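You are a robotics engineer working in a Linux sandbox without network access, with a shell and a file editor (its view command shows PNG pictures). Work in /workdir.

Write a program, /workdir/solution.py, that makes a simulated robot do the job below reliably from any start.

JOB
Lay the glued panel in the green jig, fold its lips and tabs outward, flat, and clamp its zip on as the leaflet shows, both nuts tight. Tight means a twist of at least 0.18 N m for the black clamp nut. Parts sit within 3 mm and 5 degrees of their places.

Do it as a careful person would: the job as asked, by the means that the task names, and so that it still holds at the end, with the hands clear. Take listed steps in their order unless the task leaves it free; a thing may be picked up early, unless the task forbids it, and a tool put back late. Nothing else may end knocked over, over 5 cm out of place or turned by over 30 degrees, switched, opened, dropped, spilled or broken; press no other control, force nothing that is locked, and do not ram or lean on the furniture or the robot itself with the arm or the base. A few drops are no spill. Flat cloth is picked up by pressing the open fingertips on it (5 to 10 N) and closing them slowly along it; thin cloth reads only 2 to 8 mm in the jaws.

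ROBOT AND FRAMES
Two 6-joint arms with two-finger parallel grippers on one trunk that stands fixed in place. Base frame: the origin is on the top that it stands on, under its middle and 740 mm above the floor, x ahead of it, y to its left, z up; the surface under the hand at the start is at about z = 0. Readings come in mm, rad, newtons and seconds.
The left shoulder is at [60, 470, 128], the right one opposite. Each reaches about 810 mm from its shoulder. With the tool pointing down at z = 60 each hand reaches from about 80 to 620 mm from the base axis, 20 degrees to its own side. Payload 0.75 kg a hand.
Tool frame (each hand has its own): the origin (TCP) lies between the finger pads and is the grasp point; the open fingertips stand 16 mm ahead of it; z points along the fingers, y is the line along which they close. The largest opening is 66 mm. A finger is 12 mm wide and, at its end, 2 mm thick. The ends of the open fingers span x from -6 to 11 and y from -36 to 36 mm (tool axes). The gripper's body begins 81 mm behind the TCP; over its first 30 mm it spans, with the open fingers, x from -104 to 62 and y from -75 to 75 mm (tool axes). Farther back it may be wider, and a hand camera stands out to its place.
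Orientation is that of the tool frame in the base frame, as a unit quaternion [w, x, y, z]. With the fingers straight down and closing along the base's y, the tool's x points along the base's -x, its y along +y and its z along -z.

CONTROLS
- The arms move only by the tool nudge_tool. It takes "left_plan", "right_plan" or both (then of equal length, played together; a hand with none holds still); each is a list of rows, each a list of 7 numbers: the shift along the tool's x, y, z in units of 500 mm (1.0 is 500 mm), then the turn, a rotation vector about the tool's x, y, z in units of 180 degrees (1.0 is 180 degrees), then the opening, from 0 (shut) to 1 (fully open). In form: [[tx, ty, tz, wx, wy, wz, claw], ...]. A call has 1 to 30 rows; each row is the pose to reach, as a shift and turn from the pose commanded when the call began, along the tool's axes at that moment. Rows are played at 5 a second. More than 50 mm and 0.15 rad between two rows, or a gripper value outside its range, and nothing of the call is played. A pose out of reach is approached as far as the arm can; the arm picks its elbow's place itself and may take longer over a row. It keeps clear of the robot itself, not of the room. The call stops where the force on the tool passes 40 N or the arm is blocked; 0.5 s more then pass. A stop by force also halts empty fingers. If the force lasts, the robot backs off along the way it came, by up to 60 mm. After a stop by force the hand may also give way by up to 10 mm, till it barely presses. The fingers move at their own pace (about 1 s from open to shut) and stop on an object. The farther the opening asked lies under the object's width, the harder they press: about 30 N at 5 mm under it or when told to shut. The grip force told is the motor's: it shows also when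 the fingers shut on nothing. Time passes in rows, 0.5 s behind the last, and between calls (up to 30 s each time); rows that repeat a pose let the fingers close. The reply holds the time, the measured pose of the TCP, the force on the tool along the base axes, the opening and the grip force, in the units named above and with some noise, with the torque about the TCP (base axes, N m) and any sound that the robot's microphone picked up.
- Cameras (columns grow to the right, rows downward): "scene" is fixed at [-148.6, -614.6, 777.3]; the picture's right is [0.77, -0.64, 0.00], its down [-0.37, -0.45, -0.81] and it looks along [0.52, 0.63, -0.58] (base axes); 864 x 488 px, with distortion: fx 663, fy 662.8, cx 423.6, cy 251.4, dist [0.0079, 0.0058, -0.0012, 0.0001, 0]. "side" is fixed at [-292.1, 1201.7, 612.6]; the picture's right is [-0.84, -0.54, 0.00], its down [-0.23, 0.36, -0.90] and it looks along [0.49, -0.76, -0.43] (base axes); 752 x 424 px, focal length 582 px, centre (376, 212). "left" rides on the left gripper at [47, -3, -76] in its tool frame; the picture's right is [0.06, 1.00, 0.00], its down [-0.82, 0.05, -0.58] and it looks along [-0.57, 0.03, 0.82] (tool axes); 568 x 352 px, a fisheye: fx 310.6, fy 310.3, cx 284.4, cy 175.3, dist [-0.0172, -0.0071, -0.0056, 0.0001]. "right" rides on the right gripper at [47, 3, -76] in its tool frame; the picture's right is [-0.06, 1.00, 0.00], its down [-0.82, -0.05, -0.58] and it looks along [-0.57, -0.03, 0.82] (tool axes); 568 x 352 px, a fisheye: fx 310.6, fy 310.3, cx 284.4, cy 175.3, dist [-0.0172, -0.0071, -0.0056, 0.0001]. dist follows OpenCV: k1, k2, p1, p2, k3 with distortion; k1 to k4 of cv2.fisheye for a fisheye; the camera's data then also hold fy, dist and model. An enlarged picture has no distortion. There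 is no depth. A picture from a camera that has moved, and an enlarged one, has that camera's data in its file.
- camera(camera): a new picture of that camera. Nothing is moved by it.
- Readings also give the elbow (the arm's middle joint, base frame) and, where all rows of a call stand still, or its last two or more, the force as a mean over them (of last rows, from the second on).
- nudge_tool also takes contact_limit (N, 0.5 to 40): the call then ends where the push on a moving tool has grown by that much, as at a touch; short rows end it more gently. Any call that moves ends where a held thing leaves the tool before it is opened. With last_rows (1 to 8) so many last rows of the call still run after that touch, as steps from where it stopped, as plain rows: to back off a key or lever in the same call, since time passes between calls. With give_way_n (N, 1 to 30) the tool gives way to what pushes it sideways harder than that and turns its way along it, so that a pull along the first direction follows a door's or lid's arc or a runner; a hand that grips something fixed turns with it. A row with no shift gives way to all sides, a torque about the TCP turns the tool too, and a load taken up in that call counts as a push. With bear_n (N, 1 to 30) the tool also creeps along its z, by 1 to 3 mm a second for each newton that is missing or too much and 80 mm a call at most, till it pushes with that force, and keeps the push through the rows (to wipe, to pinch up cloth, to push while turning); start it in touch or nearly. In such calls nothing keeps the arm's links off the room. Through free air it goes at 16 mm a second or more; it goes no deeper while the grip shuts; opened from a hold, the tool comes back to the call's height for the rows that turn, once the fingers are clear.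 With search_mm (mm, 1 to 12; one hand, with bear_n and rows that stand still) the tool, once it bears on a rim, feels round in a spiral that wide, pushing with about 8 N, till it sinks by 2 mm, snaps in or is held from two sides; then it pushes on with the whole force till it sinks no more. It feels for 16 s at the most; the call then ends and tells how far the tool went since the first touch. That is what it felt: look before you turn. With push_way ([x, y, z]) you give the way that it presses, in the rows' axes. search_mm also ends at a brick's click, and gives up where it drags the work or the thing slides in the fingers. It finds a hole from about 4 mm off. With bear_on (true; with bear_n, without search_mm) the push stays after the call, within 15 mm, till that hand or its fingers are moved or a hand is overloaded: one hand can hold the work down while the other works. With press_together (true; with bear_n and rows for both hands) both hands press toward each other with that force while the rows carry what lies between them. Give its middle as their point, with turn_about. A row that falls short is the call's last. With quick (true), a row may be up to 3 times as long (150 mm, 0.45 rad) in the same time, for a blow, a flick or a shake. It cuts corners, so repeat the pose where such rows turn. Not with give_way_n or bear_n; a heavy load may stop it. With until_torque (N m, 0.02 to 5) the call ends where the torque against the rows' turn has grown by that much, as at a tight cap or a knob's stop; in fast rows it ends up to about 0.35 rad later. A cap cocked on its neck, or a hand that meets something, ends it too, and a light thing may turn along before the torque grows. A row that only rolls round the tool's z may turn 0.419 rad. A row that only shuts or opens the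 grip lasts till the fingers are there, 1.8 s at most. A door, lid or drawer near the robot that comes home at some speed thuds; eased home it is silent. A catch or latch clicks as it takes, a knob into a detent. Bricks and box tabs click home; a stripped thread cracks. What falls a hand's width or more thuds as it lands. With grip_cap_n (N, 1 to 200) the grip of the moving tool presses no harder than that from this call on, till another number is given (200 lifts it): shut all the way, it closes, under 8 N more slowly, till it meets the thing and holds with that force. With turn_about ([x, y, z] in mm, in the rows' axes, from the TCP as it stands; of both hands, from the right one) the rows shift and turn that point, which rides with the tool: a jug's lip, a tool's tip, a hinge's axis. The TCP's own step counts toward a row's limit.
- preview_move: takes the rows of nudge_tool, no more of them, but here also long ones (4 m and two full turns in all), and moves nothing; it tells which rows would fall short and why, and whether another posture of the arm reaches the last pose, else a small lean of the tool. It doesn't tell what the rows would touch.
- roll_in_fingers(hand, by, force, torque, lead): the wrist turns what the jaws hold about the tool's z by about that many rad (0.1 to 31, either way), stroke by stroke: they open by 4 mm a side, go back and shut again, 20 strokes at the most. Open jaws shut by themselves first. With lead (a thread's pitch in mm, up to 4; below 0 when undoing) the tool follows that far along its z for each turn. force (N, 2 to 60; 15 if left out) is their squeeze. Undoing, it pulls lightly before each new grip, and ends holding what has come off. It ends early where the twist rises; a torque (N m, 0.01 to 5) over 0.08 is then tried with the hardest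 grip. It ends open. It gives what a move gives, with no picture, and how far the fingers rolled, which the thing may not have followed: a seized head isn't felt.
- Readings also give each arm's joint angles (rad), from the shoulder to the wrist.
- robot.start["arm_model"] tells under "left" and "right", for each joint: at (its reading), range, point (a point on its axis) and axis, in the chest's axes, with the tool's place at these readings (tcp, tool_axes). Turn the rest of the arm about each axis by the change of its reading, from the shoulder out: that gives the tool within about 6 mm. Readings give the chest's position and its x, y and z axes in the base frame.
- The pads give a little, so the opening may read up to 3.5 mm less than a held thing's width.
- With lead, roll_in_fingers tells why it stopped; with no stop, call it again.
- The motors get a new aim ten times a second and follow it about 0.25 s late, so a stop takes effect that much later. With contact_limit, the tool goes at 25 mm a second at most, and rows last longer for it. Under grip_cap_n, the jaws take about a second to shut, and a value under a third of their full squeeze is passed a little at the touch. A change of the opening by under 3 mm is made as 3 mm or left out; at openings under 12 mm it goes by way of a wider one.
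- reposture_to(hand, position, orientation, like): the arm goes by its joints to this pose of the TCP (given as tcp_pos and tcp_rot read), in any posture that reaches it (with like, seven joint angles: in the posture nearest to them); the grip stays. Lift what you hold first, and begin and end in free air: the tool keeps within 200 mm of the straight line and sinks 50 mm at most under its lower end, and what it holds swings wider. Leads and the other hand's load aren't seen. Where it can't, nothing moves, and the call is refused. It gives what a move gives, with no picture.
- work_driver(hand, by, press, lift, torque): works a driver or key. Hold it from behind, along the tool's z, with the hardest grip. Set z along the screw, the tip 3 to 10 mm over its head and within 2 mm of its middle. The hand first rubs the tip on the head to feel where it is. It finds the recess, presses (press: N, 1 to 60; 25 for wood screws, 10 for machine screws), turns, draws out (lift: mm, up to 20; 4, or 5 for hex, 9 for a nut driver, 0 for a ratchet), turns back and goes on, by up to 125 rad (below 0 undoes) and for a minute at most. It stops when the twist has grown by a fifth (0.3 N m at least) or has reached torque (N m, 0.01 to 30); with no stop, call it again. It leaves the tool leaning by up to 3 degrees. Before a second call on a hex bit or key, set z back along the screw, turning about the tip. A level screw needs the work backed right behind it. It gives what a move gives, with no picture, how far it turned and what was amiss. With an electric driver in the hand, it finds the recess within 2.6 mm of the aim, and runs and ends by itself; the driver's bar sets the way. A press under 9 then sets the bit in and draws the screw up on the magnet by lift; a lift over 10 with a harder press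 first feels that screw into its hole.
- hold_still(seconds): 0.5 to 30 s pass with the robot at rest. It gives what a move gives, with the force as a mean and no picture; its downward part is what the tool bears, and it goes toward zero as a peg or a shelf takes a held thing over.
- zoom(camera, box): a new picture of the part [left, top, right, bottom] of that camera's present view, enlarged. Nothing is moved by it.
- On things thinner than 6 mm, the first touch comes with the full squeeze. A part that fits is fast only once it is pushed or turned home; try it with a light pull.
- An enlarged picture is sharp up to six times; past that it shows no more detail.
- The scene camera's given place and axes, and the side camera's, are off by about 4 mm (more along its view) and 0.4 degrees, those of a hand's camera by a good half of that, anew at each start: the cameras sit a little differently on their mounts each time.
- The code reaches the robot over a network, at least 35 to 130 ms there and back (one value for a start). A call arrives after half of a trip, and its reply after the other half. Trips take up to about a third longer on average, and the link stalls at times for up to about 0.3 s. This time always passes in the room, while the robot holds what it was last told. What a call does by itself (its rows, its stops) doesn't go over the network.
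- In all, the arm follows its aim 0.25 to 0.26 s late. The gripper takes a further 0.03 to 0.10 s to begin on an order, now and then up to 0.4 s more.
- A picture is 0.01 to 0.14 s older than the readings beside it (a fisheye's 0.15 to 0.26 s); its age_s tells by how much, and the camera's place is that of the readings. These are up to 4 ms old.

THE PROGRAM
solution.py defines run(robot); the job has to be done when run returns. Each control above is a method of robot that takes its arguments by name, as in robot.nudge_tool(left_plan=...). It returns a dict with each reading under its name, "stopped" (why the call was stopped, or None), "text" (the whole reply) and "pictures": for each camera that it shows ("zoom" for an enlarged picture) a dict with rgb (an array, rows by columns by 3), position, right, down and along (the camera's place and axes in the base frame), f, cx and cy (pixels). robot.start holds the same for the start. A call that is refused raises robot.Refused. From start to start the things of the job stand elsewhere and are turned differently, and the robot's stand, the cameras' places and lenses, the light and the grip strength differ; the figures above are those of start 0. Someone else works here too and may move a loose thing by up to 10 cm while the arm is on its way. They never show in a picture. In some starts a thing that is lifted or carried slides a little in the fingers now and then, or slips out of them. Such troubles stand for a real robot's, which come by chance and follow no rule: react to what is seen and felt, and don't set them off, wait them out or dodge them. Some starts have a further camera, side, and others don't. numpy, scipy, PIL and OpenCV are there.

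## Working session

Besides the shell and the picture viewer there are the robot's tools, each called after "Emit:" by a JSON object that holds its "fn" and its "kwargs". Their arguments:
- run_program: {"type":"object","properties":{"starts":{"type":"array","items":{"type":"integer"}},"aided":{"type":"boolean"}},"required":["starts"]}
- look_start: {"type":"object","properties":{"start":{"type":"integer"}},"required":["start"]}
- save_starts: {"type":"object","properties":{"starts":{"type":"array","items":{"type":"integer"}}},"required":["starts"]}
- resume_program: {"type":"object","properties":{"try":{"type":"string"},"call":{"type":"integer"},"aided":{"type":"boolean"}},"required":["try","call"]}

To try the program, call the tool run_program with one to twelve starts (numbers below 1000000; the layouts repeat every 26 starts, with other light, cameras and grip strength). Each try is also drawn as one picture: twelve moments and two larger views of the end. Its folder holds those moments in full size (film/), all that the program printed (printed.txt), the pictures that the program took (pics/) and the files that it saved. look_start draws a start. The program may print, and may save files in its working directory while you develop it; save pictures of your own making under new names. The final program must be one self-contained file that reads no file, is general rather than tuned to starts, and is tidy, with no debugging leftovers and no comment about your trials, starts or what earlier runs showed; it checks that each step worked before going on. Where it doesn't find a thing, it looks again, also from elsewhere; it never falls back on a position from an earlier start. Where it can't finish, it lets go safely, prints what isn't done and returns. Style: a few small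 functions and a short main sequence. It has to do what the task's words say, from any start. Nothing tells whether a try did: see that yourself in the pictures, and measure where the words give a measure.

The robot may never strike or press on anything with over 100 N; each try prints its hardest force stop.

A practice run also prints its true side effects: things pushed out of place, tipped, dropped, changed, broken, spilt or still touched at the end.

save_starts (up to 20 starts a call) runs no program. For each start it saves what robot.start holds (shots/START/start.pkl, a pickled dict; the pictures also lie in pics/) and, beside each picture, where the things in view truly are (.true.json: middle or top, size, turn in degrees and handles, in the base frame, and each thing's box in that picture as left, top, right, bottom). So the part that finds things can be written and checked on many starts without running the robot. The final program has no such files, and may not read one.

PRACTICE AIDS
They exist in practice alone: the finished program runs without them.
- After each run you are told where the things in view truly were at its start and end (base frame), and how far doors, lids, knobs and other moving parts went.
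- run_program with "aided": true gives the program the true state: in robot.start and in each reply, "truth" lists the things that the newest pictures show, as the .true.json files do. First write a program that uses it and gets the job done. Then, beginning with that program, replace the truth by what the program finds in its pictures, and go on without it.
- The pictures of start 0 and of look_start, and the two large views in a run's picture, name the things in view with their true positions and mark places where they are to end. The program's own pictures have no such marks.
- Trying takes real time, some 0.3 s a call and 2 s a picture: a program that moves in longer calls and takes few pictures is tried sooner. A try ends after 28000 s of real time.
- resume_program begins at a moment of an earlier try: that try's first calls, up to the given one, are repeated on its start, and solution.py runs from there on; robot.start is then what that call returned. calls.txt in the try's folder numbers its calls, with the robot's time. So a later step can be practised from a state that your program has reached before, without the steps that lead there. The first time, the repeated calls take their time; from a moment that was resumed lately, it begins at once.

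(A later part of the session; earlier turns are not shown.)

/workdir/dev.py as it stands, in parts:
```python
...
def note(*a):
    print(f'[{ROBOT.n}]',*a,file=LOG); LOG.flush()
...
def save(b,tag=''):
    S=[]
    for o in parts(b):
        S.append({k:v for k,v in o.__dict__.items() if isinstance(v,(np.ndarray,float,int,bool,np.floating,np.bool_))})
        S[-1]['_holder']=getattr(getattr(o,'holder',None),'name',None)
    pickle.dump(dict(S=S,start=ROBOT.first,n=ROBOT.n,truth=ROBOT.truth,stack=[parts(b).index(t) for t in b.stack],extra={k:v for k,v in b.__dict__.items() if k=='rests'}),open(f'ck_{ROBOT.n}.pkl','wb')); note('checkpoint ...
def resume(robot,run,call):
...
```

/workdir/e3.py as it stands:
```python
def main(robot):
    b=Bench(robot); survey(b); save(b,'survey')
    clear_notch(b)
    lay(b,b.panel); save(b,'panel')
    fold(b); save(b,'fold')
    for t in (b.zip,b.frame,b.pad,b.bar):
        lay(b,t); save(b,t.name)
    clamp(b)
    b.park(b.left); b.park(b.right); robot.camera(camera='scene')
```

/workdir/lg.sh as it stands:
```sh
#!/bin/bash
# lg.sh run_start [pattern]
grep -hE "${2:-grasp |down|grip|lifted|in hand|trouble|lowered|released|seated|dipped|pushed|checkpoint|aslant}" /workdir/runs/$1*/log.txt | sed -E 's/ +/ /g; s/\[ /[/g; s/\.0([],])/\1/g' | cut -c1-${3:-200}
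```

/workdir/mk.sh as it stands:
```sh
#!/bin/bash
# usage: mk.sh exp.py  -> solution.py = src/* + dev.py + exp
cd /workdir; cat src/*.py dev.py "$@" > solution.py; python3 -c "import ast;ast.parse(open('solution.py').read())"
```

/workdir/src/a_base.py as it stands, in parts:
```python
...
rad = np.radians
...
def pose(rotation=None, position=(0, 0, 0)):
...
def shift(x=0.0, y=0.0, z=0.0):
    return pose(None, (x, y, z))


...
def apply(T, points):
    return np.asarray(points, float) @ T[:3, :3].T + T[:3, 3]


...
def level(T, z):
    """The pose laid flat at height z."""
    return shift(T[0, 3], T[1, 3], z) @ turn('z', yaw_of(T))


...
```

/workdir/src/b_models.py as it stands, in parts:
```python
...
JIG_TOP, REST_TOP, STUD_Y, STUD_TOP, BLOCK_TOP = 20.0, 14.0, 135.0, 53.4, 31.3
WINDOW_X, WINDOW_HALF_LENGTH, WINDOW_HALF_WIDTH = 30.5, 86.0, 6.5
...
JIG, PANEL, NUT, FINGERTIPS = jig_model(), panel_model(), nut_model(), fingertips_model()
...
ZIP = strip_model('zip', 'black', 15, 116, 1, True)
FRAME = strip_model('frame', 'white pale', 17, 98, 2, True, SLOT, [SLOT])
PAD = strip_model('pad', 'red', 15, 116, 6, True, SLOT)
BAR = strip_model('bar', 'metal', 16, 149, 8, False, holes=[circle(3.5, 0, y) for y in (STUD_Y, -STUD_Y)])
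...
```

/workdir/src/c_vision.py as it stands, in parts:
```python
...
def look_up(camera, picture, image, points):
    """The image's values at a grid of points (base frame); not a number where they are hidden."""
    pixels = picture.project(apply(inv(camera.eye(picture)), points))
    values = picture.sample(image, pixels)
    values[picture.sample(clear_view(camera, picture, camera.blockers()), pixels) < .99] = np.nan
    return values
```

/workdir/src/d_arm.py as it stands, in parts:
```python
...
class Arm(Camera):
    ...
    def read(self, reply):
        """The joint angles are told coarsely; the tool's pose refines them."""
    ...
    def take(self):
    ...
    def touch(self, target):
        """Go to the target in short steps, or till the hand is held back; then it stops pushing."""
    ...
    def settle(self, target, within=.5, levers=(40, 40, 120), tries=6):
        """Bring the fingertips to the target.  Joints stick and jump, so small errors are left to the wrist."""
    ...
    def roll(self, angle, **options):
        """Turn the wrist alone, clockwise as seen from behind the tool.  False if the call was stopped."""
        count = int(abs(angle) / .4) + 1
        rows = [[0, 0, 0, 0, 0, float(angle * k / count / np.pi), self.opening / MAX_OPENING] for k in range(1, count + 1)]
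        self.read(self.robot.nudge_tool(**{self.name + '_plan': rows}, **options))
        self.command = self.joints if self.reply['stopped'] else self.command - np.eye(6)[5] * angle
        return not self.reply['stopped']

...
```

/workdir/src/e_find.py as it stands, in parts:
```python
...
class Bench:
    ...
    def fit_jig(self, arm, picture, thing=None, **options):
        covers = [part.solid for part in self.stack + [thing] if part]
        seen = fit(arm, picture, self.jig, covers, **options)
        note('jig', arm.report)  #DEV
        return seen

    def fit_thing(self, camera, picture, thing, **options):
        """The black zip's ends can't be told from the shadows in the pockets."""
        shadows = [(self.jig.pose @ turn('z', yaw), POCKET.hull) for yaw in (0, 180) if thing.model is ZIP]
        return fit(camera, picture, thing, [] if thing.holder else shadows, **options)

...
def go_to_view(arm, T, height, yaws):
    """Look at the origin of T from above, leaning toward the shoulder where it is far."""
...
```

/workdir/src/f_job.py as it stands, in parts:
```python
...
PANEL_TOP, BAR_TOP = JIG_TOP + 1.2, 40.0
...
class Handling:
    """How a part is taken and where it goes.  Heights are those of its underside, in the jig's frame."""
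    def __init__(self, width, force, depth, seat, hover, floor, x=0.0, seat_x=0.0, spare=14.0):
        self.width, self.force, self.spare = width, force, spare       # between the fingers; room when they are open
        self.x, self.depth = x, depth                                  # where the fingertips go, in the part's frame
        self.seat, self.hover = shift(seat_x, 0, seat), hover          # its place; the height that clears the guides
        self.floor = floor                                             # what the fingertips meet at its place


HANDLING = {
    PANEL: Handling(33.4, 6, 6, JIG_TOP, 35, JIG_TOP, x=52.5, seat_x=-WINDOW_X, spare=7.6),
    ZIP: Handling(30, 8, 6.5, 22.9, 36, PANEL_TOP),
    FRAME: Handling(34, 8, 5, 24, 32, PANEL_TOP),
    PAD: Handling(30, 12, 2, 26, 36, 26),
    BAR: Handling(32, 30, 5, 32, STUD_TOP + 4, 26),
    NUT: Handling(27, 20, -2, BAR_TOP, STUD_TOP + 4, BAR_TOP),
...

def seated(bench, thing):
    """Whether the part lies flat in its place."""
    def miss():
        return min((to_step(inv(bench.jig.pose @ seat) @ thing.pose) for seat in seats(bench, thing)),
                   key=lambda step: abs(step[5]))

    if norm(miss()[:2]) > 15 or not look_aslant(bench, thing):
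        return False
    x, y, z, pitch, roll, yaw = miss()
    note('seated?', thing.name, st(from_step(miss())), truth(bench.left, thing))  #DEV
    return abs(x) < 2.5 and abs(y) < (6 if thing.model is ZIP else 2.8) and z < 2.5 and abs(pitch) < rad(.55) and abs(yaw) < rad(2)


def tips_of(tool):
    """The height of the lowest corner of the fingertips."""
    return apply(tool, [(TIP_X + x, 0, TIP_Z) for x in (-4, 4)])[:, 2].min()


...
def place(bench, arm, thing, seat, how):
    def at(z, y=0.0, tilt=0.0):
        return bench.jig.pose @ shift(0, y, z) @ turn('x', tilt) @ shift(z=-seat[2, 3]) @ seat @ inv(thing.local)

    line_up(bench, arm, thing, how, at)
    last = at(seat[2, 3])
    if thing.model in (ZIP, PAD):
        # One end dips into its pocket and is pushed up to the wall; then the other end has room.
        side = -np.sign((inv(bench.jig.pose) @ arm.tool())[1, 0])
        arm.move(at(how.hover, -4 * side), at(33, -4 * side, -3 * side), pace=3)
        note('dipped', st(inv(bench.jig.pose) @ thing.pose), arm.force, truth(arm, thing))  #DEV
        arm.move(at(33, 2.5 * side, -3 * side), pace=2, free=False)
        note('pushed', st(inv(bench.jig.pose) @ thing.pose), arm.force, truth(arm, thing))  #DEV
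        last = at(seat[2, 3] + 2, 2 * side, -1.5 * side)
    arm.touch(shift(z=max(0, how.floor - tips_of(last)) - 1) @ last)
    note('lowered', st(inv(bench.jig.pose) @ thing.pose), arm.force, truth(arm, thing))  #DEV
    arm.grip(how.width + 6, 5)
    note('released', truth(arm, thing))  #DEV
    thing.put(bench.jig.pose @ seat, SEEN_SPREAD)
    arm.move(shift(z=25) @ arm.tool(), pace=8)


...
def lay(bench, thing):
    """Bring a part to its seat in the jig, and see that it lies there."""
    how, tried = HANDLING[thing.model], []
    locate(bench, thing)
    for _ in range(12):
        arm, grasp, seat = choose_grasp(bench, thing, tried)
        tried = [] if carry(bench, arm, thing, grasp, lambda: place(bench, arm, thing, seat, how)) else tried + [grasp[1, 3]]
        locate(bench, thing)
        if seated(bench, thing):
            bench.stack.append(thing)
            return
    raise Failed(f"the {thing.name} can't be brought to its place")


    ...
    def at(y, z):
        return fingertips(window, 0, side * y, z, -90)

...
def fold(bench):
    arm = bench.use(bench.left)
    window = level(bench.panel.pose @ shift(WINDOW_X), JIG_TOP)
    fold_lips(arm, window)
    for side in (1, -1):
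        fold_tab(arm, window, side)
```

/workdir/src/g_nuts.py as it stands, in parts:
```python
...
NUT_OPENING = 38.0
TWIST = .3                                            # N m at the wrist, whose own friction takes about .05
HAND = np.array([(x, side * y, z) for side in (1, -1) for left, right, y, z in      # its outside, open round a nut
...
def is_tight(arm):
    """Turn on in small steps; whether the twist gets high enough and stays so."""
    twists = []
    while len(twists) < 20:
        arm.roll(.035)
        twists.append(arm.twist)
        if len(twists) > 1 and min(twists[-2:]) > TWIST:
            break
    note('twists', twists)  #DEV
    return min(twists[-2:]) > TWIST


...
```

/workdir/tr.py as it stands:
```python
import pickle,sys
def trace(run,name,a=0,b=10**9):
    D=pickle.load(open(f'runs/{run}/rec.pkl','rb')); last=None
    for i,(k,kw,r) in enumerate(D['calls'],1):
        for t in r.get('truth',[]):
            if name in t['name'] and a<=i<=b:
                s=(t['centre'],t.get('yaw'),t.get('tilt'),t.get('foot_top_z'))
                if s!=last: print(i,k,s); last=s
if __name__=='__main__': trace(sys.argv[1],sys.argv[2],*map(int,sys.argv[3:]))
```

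```bash
cd /workdir; ls runs/051_start3/*.jpg | xargs -n1 basename | tr '\n' ' '
```

```text
005_calibrate.jpg 007_calibrate.jpg 009_calibrate.jpg 011_calibrate.jpg 013_calibrate.jpg 016_calibrate.jpg 018_calibrate.jpg 020_calibrate.jpg 023_calibrate.jpg 026_notch.jpg 030_examine_panel.jpg 032_pregrasp_panel.jpg 043_inhand_panel.jpg 048_inhand_panel.jpg 056_examine_panel.jpg 058_aslant_panel.jpg 081_examine_zip.jpg 084_pregrasp_zip.jpg 097_inhand_zip.jpg 105_inhand_zip.jpg 116_examine_zip.jpg 118_aslant_zip.jpg 122_examine_frame.jpg 124_pregrasp_frame.jpg 136_inhand_frame.jpg 144_inhand_frame.jpg 152_examine_frame.jpg 154_aslant_frame.jpg 158_examine_pad.jpg 160_pregrasp_pad.jpg 174_inhand_pad.jpg 180_inhand_pad.jpg 182_inhand_pad.jpg 190_examine_pad.jpg 192_aslant_pad.jpg 196_examine_bar.jpg 198_pregrasp_bar.jpg 216_inhand_bar.jpg 224_inhand_bar.jpg 228_inhand_bar.jpg 241_examine_bar.jpg 243_aslant_bar.jpg 247_examine_nut.jpg 251_examine_nut.jpg 253_examine_nut.jpg 255_pregrasp_nut.jpg 268_inhand_nut.jpg 273_inhand_nut.jpg 319_examine_nut.jpg 321_pregrasp_nut.jpg 336_inhand_nut.jpg 344_inhand_nut.jpg 
```

```bash
cd /workdir && ./lg.sh 051_start12 '^\[(21[0-9]|26[0-9])\]' 200; echo; ./lg.sh 051_start3 '^\[(18[2-9]|23[0-9])\]' 200; for s in 0 1 8; do echo == $s; python3 tr.py 050_start$s frame 150 | tail -4; done;  for s in 2 5 6 7 10 11; do echo == $s; python3 tr.py 051_start$s frame 150 | tail -5; done
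```

```text
[212] jig 0.2 34/37 e16/19 s-0.10
[212] in hand True 0.1 70/70 e12/12 s-0.04 [-1.85 0.14 15.72 127.08 127.4 0.6 ] in jig [0.3 -0.49 35.13 0.29 0.08 -0.02] TRUE [336, 117, 40] y-90.0 t0 [36, 44]
[213] dipped [0.78 4.57 34.45 2.9 -0.08 0.08] [2. 0.2 -0.5] TRUE [336, 122, 39] y-90.0 t3 [30, 49]
[214] pushed [0.95 -2.91 33.11 2.82 0.2 0.16] [-7.1 10.3 -1.2] TRUE [336, 115, 38] y-90.0 t3 [29, 47]
[215] touch 3.5 4.7 [8.6 -11. -3. ]
[216] touch 5.1 7.1 [9.3 -11.2 -1.8]
[217] lowered [0.48 -1.61 26.26 1.84 0.15 -0.15] [-2. 1.9 -0.9] TRUE [336, 116, 31] y-90.0 t2 [25, 38]
[218] released TRUE [336, 115, 28] y-90.0 t0 [25, 31]
[260] touch 10.5 10.7 [1.7 -0.7 3.3]
[261] touch 14.0 13.4 [-8.1 9.5 -1.9]
[262] touch 17.5 17.1 [1.5 -2. 2.5]
[263] touch 21.0 20.1 [2.2 -2.3 3.7]
[264] touch 24.5 22.6 [-5.4 7.4 0.4]
[265] touch 27.2 25.2 [2.7 -3.9 10. ]
[266] lowered [-0.18 0.66 31.07 -0.04 0.01 0.14] [-2.6 4.2 -2.8] TRUE [335, 115, 36] y-90.0 t0 [32, 40]
[267] released TRUE [335, 115, 36] y-90.0 t0 [32, 40]

[182] jig 0.4 39/38 e17/17 s-0.15
[182] in hand True 0.0 68/68 e12/12 s-0.03 [0.1 0.19 13. -126.88 -127.49 -0.52] in jig [0.57 -0.77 35.15 0.1 0.29 0.11] TRUE [336, 117, 40] y-90.0 t0 [37, 43]
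[183] dipped [-0.22 6.47 33.69 3.35 0.01 0.42] [-6.6 8.3 -3.6] TRUE [335, 124, 39] y-90.0 t3 [29, 49]
[184] pushed [0.49 -1.9 32.4 3.07 -0.08 0.36] [-8.9 11.9 -1.8] TRUE [336, 116, 38] y-90.0 t3 [28, 47]
[185] touch 3.5 4.4 [9.4 -12.1 -2.4]
[186] lowered [0.3 -2.1 27.89 1.68 -0.05 0.25] [-1.2 0.7 -0.9] TRUE [335, 115, 33] y-90.0 t2 [26, 40]
[187] released TRUE [335, 116, 28] y-90.0 t0 [25, 31]
[230] touch 7.0 6.4 [2.3 -2.5 2.9]
[231] touch 10.5 10.6 [1.7 -1. 3.7]
[232] touch 14.0 13.5 [1.8 0.1 3.6]
[233] touch 17.5 16.8 [0.8 -0.1 3.9]
[234] touch 21.0 20.3 [3.2 -1. 6. ]
[235] touch 24.5 24.1 [2.1 0.6 3.3]
[236] touch 26.1 26.3 [2.6 -0.5 5.5]
[237] lowered [0.78 0.13 32.07 0.1 -0.11 -0.02] [0.8 2.8 -0.5] TRUE [336, 114, 37] y-90.0 t0 [32, 41]
[238] released TRUE [336, 114, 36] y-90.0 t0 [32, 40]
== 0
150 nudge_tool ([337.0, 166.0, 29.0], -90.0, 1, [27.0, 31.0])
151 nudge_tool ([336.0, 166.0, 29.0], -90.0, 1, [27.0, 31.0])
153 nudge_tool ([336.0, 166.0, 24.0], -90.0, 0, [24.0, 25.0])
195 nudge_tool ([336.0, 166.0, 24.0], -90.0, 0, [23.0, 25.0])
== 1
160 nudge_tool ([335.0, 116.0, 28.0], -90.0, 1, [26.0, 29.0])
161 nudge_tool ([335.0, 116.0, 28.0], -89.0, 1, [26.0, 30.0])
162 nudge_tool ([336.0, 116.0, 24.0], -89.0, 0, [24.0, 25.0])
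210 nudge_tool ([336.0, 116.0, 24.0], -89.0, 0, [23.0, 25.0])
== 8
201 nudge_tool ([336.0, 214.0, 28.0], -90.0, 1, [27.0, 30.0])
202 nudge_tool ([336.0, 214.0, 24.0], -90.0, 0, [24.0, 25.0])
240 nudge_tool ([336.0, 214.0, 24.0], -90.0, 0, [23.0, 25.0])
276 nudge_tool ([337.0, 214.0, 24.0], -90.0, 0, [23.0, 25.0])
== 2
164 nudge_tool ([335.0, 116.0, 27.0], -90.0, 0, [25.0, 28.0])
165 nudge_tool ([335.0, 116.0, 30.0], -90.0, 0, [28.0, 31.0])
166 nudge_tool ([335.0, 117.0, 24.0], -90.0, 1, [23.0, 25.0])
229 nudge_tool ([335.0, 117.0, 24.0], -90.0, 0, [23.0, 25.0])
295 nudge_tool ([336.0, 117.0, 24.0], -90.0, 0, [23.0, 25.0])
== 5
225 nudge_tool ([337.0, 114.0, 24.0], 90.0, 0, [24.0, 25.0])
266 nudge_tool ([337.0, 114.0, 24.0], 90.0, 0, [23.0, 25.0])
318 nudge_tool ([337.0, 114.0, 24.0], 90.0, 0, [24.0, 25.0])
319 nudge_tool ([337.0, 114.0, 24.0], 90.0, 0, [23.0, 25.0])
321 nudge_tool ([336.0, 114.0, 24.0], 90.0, 0, [23.0, 25.0])
== 6
159 nudge_tool ([335.0, 116.0, 28.0], 90.0, 1, [26.0, 29.0])
160 nudge_tool ([335.0, 116.0, 24.0], 90.0, 0, [24.0, 25.0])
207 nudge_tool ([335.0, 116.0, 24.0], 90.0, 0, [23.0, 25.0])
251 nudge_tool ([336.0, 116.0, 24.0], 91.0, 0, [23.0, 25.0])
253 nudge_tool ([335.0, 116.0, 24.0], 91.0, 0, [23.0, 25.0])
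== 7
183 nudge_tool ([336.0, 116.0, 27.0], -90.0, 1, [25.0, 30.0])
184 nudge_tool ([336.0, 116.0, 27.0], -90.0, 1, [24.0, 31.0])
185 nudge_tool ([336.0, 116.0, 28.0], -90.0, 1, [24.0, 31.0])
186 nudge_tool ([336.0, 117.0, 24.0], -90.0, 0, [24.0, 25.0])
223 nudge_tool ([336.0, 117.0, 24.0], -90.0, 0, [23.0, 25.0])
== 10
159 nudge_tool ([286.0, 165.0, 27.0], -90.0, 0, [26.0, 29.0])
160 nudge_tool ([286.0, 166.0, 28.0], -90.0, 0, [27.0, 29.0])
161 nudge_tool ([287.0, 166.0, 28.0], -90.0, 0, [26.0, 29.0])
164 nudge_tool ([287.0, 166.0, 24.0], -90.0, 0, [24.0, 25.0])
211 nudge_tool ([287.0, 166.0, 24.0], -90.0, 0, [23.0, 25.0])
== 11
201 nudge_tool ([337.0, 115.0, 27.0], 90.0, 1, [25.0, 28.0])
202 nudge_tool ([337.0, 115.0, 27.0], 90.0, 0, [25.0, 28.0])
203 nudge_tool ([337.0, 116.0, 27.0], 90.0, 0, [25.0, 28.0])
204 nudge_tool ([337.0, 116.0, 24.0], 90.0, 0, [24.0, 25.0])
240 nudge_tool ([337.0, 116.0, 24.0], 90.0, 0, [23.0, 25.0])
```

```bash
cd /workdir && for r in 050_start0 050_start1 050_start8 051_start{2,3,5,6,7,9,10,11,12}; do echo -n "$r: "; grep stroke runs/$r/log.txt | awk '{printf "%s%s ", $(NF-1), ($NF=="True"?"T |":"")}'; echo; done; ./lg.sh 051_start3 stroke | head -20
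```

```text
050_start0: 0.05 0.09 0.06 0.05 -0.03 -0.02 0.03 0.06 0.42T | 0.04 0.02 -0.01 0.06 0.06 0.07 0.03 0.05 0.34T | 
050_start1: -0.04 0.0 -0.03 0.05 0.0 -0.02 0.07 0.11 0.39T | 0.05 0.01 0.05 0.04 0.09 -0.03 0.08 0.07 0.38T | 
050_start8: 0.01 0.1 0.03 0.09 0.09 0.07 0.0 0.04 0.39T | 0.02 0.0 0.08 0.04 0.02 -0.03 0.04 0.13 0.37T | 
051_start2: -0.01 0.04 0.08 0.02 -0.01 0.0 0.03 0.05 0.45T | 0.05 0.03 0.02 0.09 0.04 0.03 0.03 0.17 0.35T | 
051_start3: 0.01 0.05 0.04 0.03 0.07 0.08 0.09 0.4T | 0.08 0.02 0.04 0.03 0.04 -0.01 0.1 0.15 0.32T | 
051_start5: -0.03 0.0 0.01 -0.01 -0.01 0.06 0.02 0.36T | 0.07 0.02 0.04 0.04 0.04 0.02 0.06 0.32T | 
051_start6: 0.04 0.02 0.06 0.05 -0.02 0.06 0.0 0.07 0.35T | 0.02 -0.01 0.04 0.04 0.03 0.06 0.0 -0.02 0.39T | 
051_start7: 0.05 0.03 0.02 0.09 0.01 -0.01 -0.02 0.42T | 0.04 0.05 0.04 0.03 0.02 0.01 0.03 0.15 0.31T | 
051_start9: 0.13 0.08 -0.03 0.01 0.04 0.03 0.07 0.05 0.34T | 0.01 0.06 0.04 0.02 0.02 0.03 0.05 0.04 0.32T | 
051_start10: 0.12 0.07 0.08 0.03 0.03 0.0 -0.02 0.12 0.36T | -0.01 0.01 0.0 0.07 -0.01 0.06 0.01 0.0 0.4T | 
051_start11: 0.01 -0.03 0.0 0.05 0.0 -0.04 0.09 0.06 0.35T | 0.02 0.09 0.04 0.03 0.05 0.04 0.04 0.03 0.38T | 
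051_start12: -0.02 -0.04 0.03 0.01 0.01 0.02 0.0 0.09 0.38T | 0.02 0.07 0.01 0.01 -0.01 0.04 -0.01 0.04 0.04 0.36T | 
[283] stroke -2.39 [-0.27 -0.08 58.79] 26.4 [1.9 -2.5 -0.1] 0.01 False
[287] stroke -2.39 [-0.6 -0.18 58.83] 26.4 [2.7 -2.6 0. ] 0.05 False
[291] stroke -2.4 [-0.35 -0.01 58.49] 26.7 [0.1 -0.2 0.6] 0.04 False
[296] stroke -2.4 [0.26 -0.09 58.52] 26.7 [2.2 -1.3 -0.5] 0.03 False
[300] stroke -2.39 [0.22 -0.02 58.13] 26.7 [1.2 -0.1 -0.2] 0.07 False
[304] stroke -2.4 [-0.1 -0.05 58.18] 26.7 [3. -3.2 0.6] 0.08 False
[308] stroke -2.4 [-0.22 -0.12 58.04] 26.4 [-1.1 0.9 -1.4] 0.09 False
[314] stroke -2.36 [0.38 0.06 58.4 ] 25.1 [0.4 -0.1 -0.3] 0.4 True
[352] stroke -2.39 [-0.21 0.22 57.14] 26.4 [4.6 -6.6 0.1] 0.08 False
[356] stroke -2.38 [0.44 0.02 57.36] 25.4 [-6.9 10.7 -7.2] 0.02 False
[360] stroke -2.39 [-0.21 0.18 57.36] 25.1 [-3.6 4.9 -1. ] 0.04 False
[368] stroke -2.39 [-1. 0.47 59.55] 24.8 [2.9 -5.7 -0.4] 0.03 False
[374] stroke -2.39 [0.65 -0.02 60.94] 25.1 [3.7 -5.4 0.3] 0.04 False
[379] stroke -2.4 [0.54 -0.42 59.65] 25.1 [9.7 -16.6 0.6] -0.01 False
[383] stroke -2.39 [0.79 -0.21 59.6 ] 25.1 [-7.4 13.3 -5.5] 0.1 False
[388] stroke -2.39 [-0.81 0.34 60.81] 25.1 [-1.3 1.8 -0.3] 0.15 False
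[399] stroke 1.98 [-0.24 0.06 61.92] 24.8 [-10.2 17. -3.5] 0.32 True
```

```bash
cd /workdir && python3 - <<'EOF'
import re
p='src/f_job.py'; s=open(p).read()
s=s.replace("        self.floor = floor                                             # what the fingertips meet at its place",
            "        self.floor = floor                                             # how low the fingertips may go there")
s=s.replace("""    PANEL: Handling(33.4, 6, 6, JIG_TOP, 35, JIG_TOP, x=52.5, seat_x=-WINDOW_X, spare=7.6),
    ZIP: Handling(30, 8, 6.5, 22.9, 36, PANEL_TOP),
    FRAME: Handling(34, 8, 5, 24, 32, PANEL_TOP),
    PAD: Handling(30, 12, 2, 26, 36, 26),
    BAR: Handling(32, 30, 5, 32, STUD_TOP + 4, 26),""",
"""    PANEL: Handling(33.4, 6, 6, JIG_TOP, 35, JIG_TOP - 1, x=52.5, seat_x=-WINDOW_X, spare=7.6),
    ZIP: Handling(30, 8, 6.5, 22.9, 36, PANEL_TOP - 1),
    FRAME: Handling(34, 8, 5, 24, 32, PANEL_TOP + 1.5),
    PAD: Handling(30, 12, 2, 26, 36, 27.5),
    BAR: Handling(32, 30, 5, 32, STUD_TOP + 4, 28.5),""")
s=s.replace("""        last = at(seat[2, 3] + 2, 2 * side, -1.5 * side)
    arm.touch(shift(z=max(0, how.floor - tips_of(last)) - 1) @ last)
""","""        last = at(seat[2, 3] + 2, 2 * side, (-1.5 if thing.model is ZIP else -.5) * side)
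    last = shift(z=max(-1, how.floor - tips_of(last))) @ last
    arm.touch(last)
    if thing.model is FRAME:                          # no guide corrects its place
        arm.settle(last)
""")
s=s.replace('''def seated(bench, thing):
    """Whether the part lies flat in its place."""''','''def seated(bench, thing, within):
    """Whether the part lies flat in its place.  The zip's ends are hard to see, but it lies flat only between them."""''')
s=s.replace("""    return abs(x) < 2.5 and abs(y) < (6 if thing.model is ZIP else 2.8) and z < 2.5 and abs(pitch) < rad(.55) and abs(yaw) < rad(2)""",
"""    return np.hypot(x, y / 6 if thing.model is ZIP else y) < within and z < 2.5 and abs(pitch) < rad(.55) and abs(yaw) < rad(2)""")
s=s.replace("""    for _ in range(12):
        arm, grasp, seat = choose_grasp""","""    for attempt in range(12):
        arm, grasp, seat = choose_grasp""")
s=s.replace("        if seated(bench, thing):","        if seated(bench, thing, min(1.7 + .2 * attempt, 2.8)):")
open(p,'w').write(s)
p='src/g_nuts.py'; s=open(p).read()
s=s.replace("TWIST = .3                                            # N m at the wrist, whose own friction takes about .05",
"TIGHT, SNUG = .27, .38                                # N m at the wrist, whose own friction takes .05: the least, the aim")
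s=s.replace('''    """Turn on in small steps; whether the twist gets high enough and stays so."""
    twists = []
    while len(twists) < 20:
        arm.roll(.035)
        twists.append(arm.twist)
        if len(twists) > 1 and min(twists[-2:]) > TWIST:
            break
    note('twists', twists)  #DEV
    return min(twists[-2:]) > TWIST''','''    """Turn on in small steps; whether the twist gets high enough and stays so."""
    twists = [0, 0, 0]
    while len(twists) < 25 and np.mean(twists[-3:]) < SNUG:
        arm.roll(.035)
        twists.append(arm.twist)
    note('twists', twists)  #DEV
    return np.mean(twists[-3:]) > TIGHT''')
open(p,'w').write(s)
EOF
./mk.sh e3.py
```

```text
(no output)
```

```bash
cd /workdir && cat > e9.py <<'EOF'
def look(b,tag):
    arm=b.left
    go_to_view(arm,level(b.panel.pose@shift(WINDOW_X),JIG_TOP),110,[0])
    p=arm.take(); b.fit_jig(arm,p,b.panel,widest=8); b.fit_thing(arm,p,b.panel,widest=8)
    window=level(b.panel.pose@shift(WINDOW_X),JIG_TOP+2)
    g=np.array([[(x,y,0) for y in np.arange(110,-110,-.25)] for x in np.arange(30,-30,-.25)])
    im=look_up(arm,p,p.rgb,apply(window,g))
    cv2.imwrite(f'win_{tag}.png',np.nan_to_num(im)[:,:,::-1]); cv2.imwrite(f'raw_{tag}.png',p.rgb[:,:,::-1]); np.save(f'win_{tag}.npy',im)
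def main(robot):
    b=resume(robot,RUN,CALL)
    look(b,'a'); fold(b); look(b,'b')
RUN,CALL='051_start3',58
EOF
ls runs/051_start3/ck_*; ./mk.sh e9.py
```

```text
runs/051_start3/ck_118.pkl
runs/051_start3/ck_154.pkl
runs/051_start3/ck_192.pkl
runs/051_start3/ck_23.pkl
runs/051_start3/ck_243.pkl
runs/051_start3/ck_58.pkl
runs/051_start3/ck_77.pkl
```

Emit:
{"fn": "resume_program", "kwargs": {"try": "051_start3", "call": 58, "aided": true}}

```text
start 3: the program ran to its end; ended at 161 s after 23 calls; force stops 0; side effects: none; picture: runs/052_start3/film.png
truly, at the start (base frame, mm): glued purse panel middle [320.0, 402.0, 15.0], turned -91.0 degrees; black zip middle [223.0, -78.0, 17.0], turned -23.0 degrees; white stiffener frame middle [197.0, -139.0, 15.0], turned -23.0 degrees; red press pad middle [428.0, 98.0, 17.0], turned -91.0 degrees; press bar middle [492.0, 97.0, 18.0], turned -91.0 degrees; black clamp nut middle [426.0, 416.0, 8.0], turned 67.0 degrees; black clamp nut middle [444.0, 296.0, 8.0], turned 142.0 degrees; letter e type middle [388.0, -467.0, 20.0], turned -90.0 degrees; letter r type middle [388.0, -511.0, 20.0], turned 90.0 degrees; letter t type middle [442.0, -489.0, 20.0], turned -90.0 degrees; letter m type middle [442.0, -533.0, 20.0], turned -90.0 degrees; slotted plate middle [370.0, -365.0, 17.0], turned 0.0 degrees; type board middle [415.0, -555.0, 5.0], turned -90.0 degrees; plate rest middle [370.0, -365.0, 7.0], turned -90.0 degrees; upper window lip middle [357.0, 401.0, 19.0], turned to 68.0 degrees (shut 0.0, open 110.0); lower window lip middle [344.0, 401.0, 19.0], turned to 68.0 degrees (shut 0.0, open 110.0)
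truly, at the end (base frame, mm): glued purse panel middle [305.0, 114.0, 21.0], turned -90.0 degrees; black zip middle [223.0, -78.0, 17.0], turned -23.0 degrees; white stiffener frame middle [197.0, -139.0, 15.0], turned -23.0 degrees; red press pad middle [428.0, 98.0, 17.0], turned -91.0 degrees; press bar middle [492.0, 97.0, 18.0], turned -91.0 degrees; black clamp nut middle [426.0, 416.0, 8.0], turned 67.0 degrees; black clamp nut middle [444.0, 296.0, 8.0], turned 142.0 degrees; upper window lip middle [344.0, 114.0, 22.0], turned to -0.0 degrees (shut 0.0, open 110.0); lower window lip middle [328.0, 114.0, 22.0], turned to -0.0 degrees (shut 0.0, open 110.0); second end tab middle [336.0, 27.0, 22.0], turned to 0.0 degrees (shut 0.0, open 110.0); first end tab middle [336.0, 202.0, 22.0], turned to -0.0 degrees (shut 0.0, open 110.0); bar rest middle [460.0, 98.0, 7.0], turned -91.0 degrees; letter e type middle [388.0, -467.0, 20.0], turned -90.0 degrees; letter r type middle [388.0, -511.0, 20.0], turned 90.0 degrees; slotted plate middle [370.0, -365.0, 17.0], turned 0.0 degrees; letter t type middle [442.0, -489.0, 20.0], turned -90.0 degrees
truly, parts that move: upper window lip turns from 0 (shut) to 110 (open) degrees: 68 at the start, -0 to 68 on the way, -0 at the end; lower window lip turns from 0 (shut) to 110 (open) degrees: 68 at the start, -0 to 68 on the way, -0 at the end; second end tab turns from 0 (shut) to 110 (open) degrees: 68 at the start, -0 to 68 on the way, 0 at the end; first end tab turns from 0 (shut) to 110 (open) degrees: 68 at the start, -0 to 68 on the way, -0 at the end
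[ WARN:0@84.459] global loadsave.cpp:1063 imwrite_ Unsupported depth image for selected encoder is fallbacked to CV_8U.
```

```bash
cd /workdir && python3 -c "
import cv2,numpy as np
a=[cv2.imread(f'runs/052_start3/win_{t}.png') for t in 'ab']; r=[cv2.imread(f'runs/052_start3/raw_{t}.png') for t in 'ab']
W=1136; top=np.hstack(r); a=[cv2.resize(x,(W,int(240*W/880))) for x in a]
cv2.imwrite('v/m.png',np.vstack([top]+a))"
```

```text
(no output)
```

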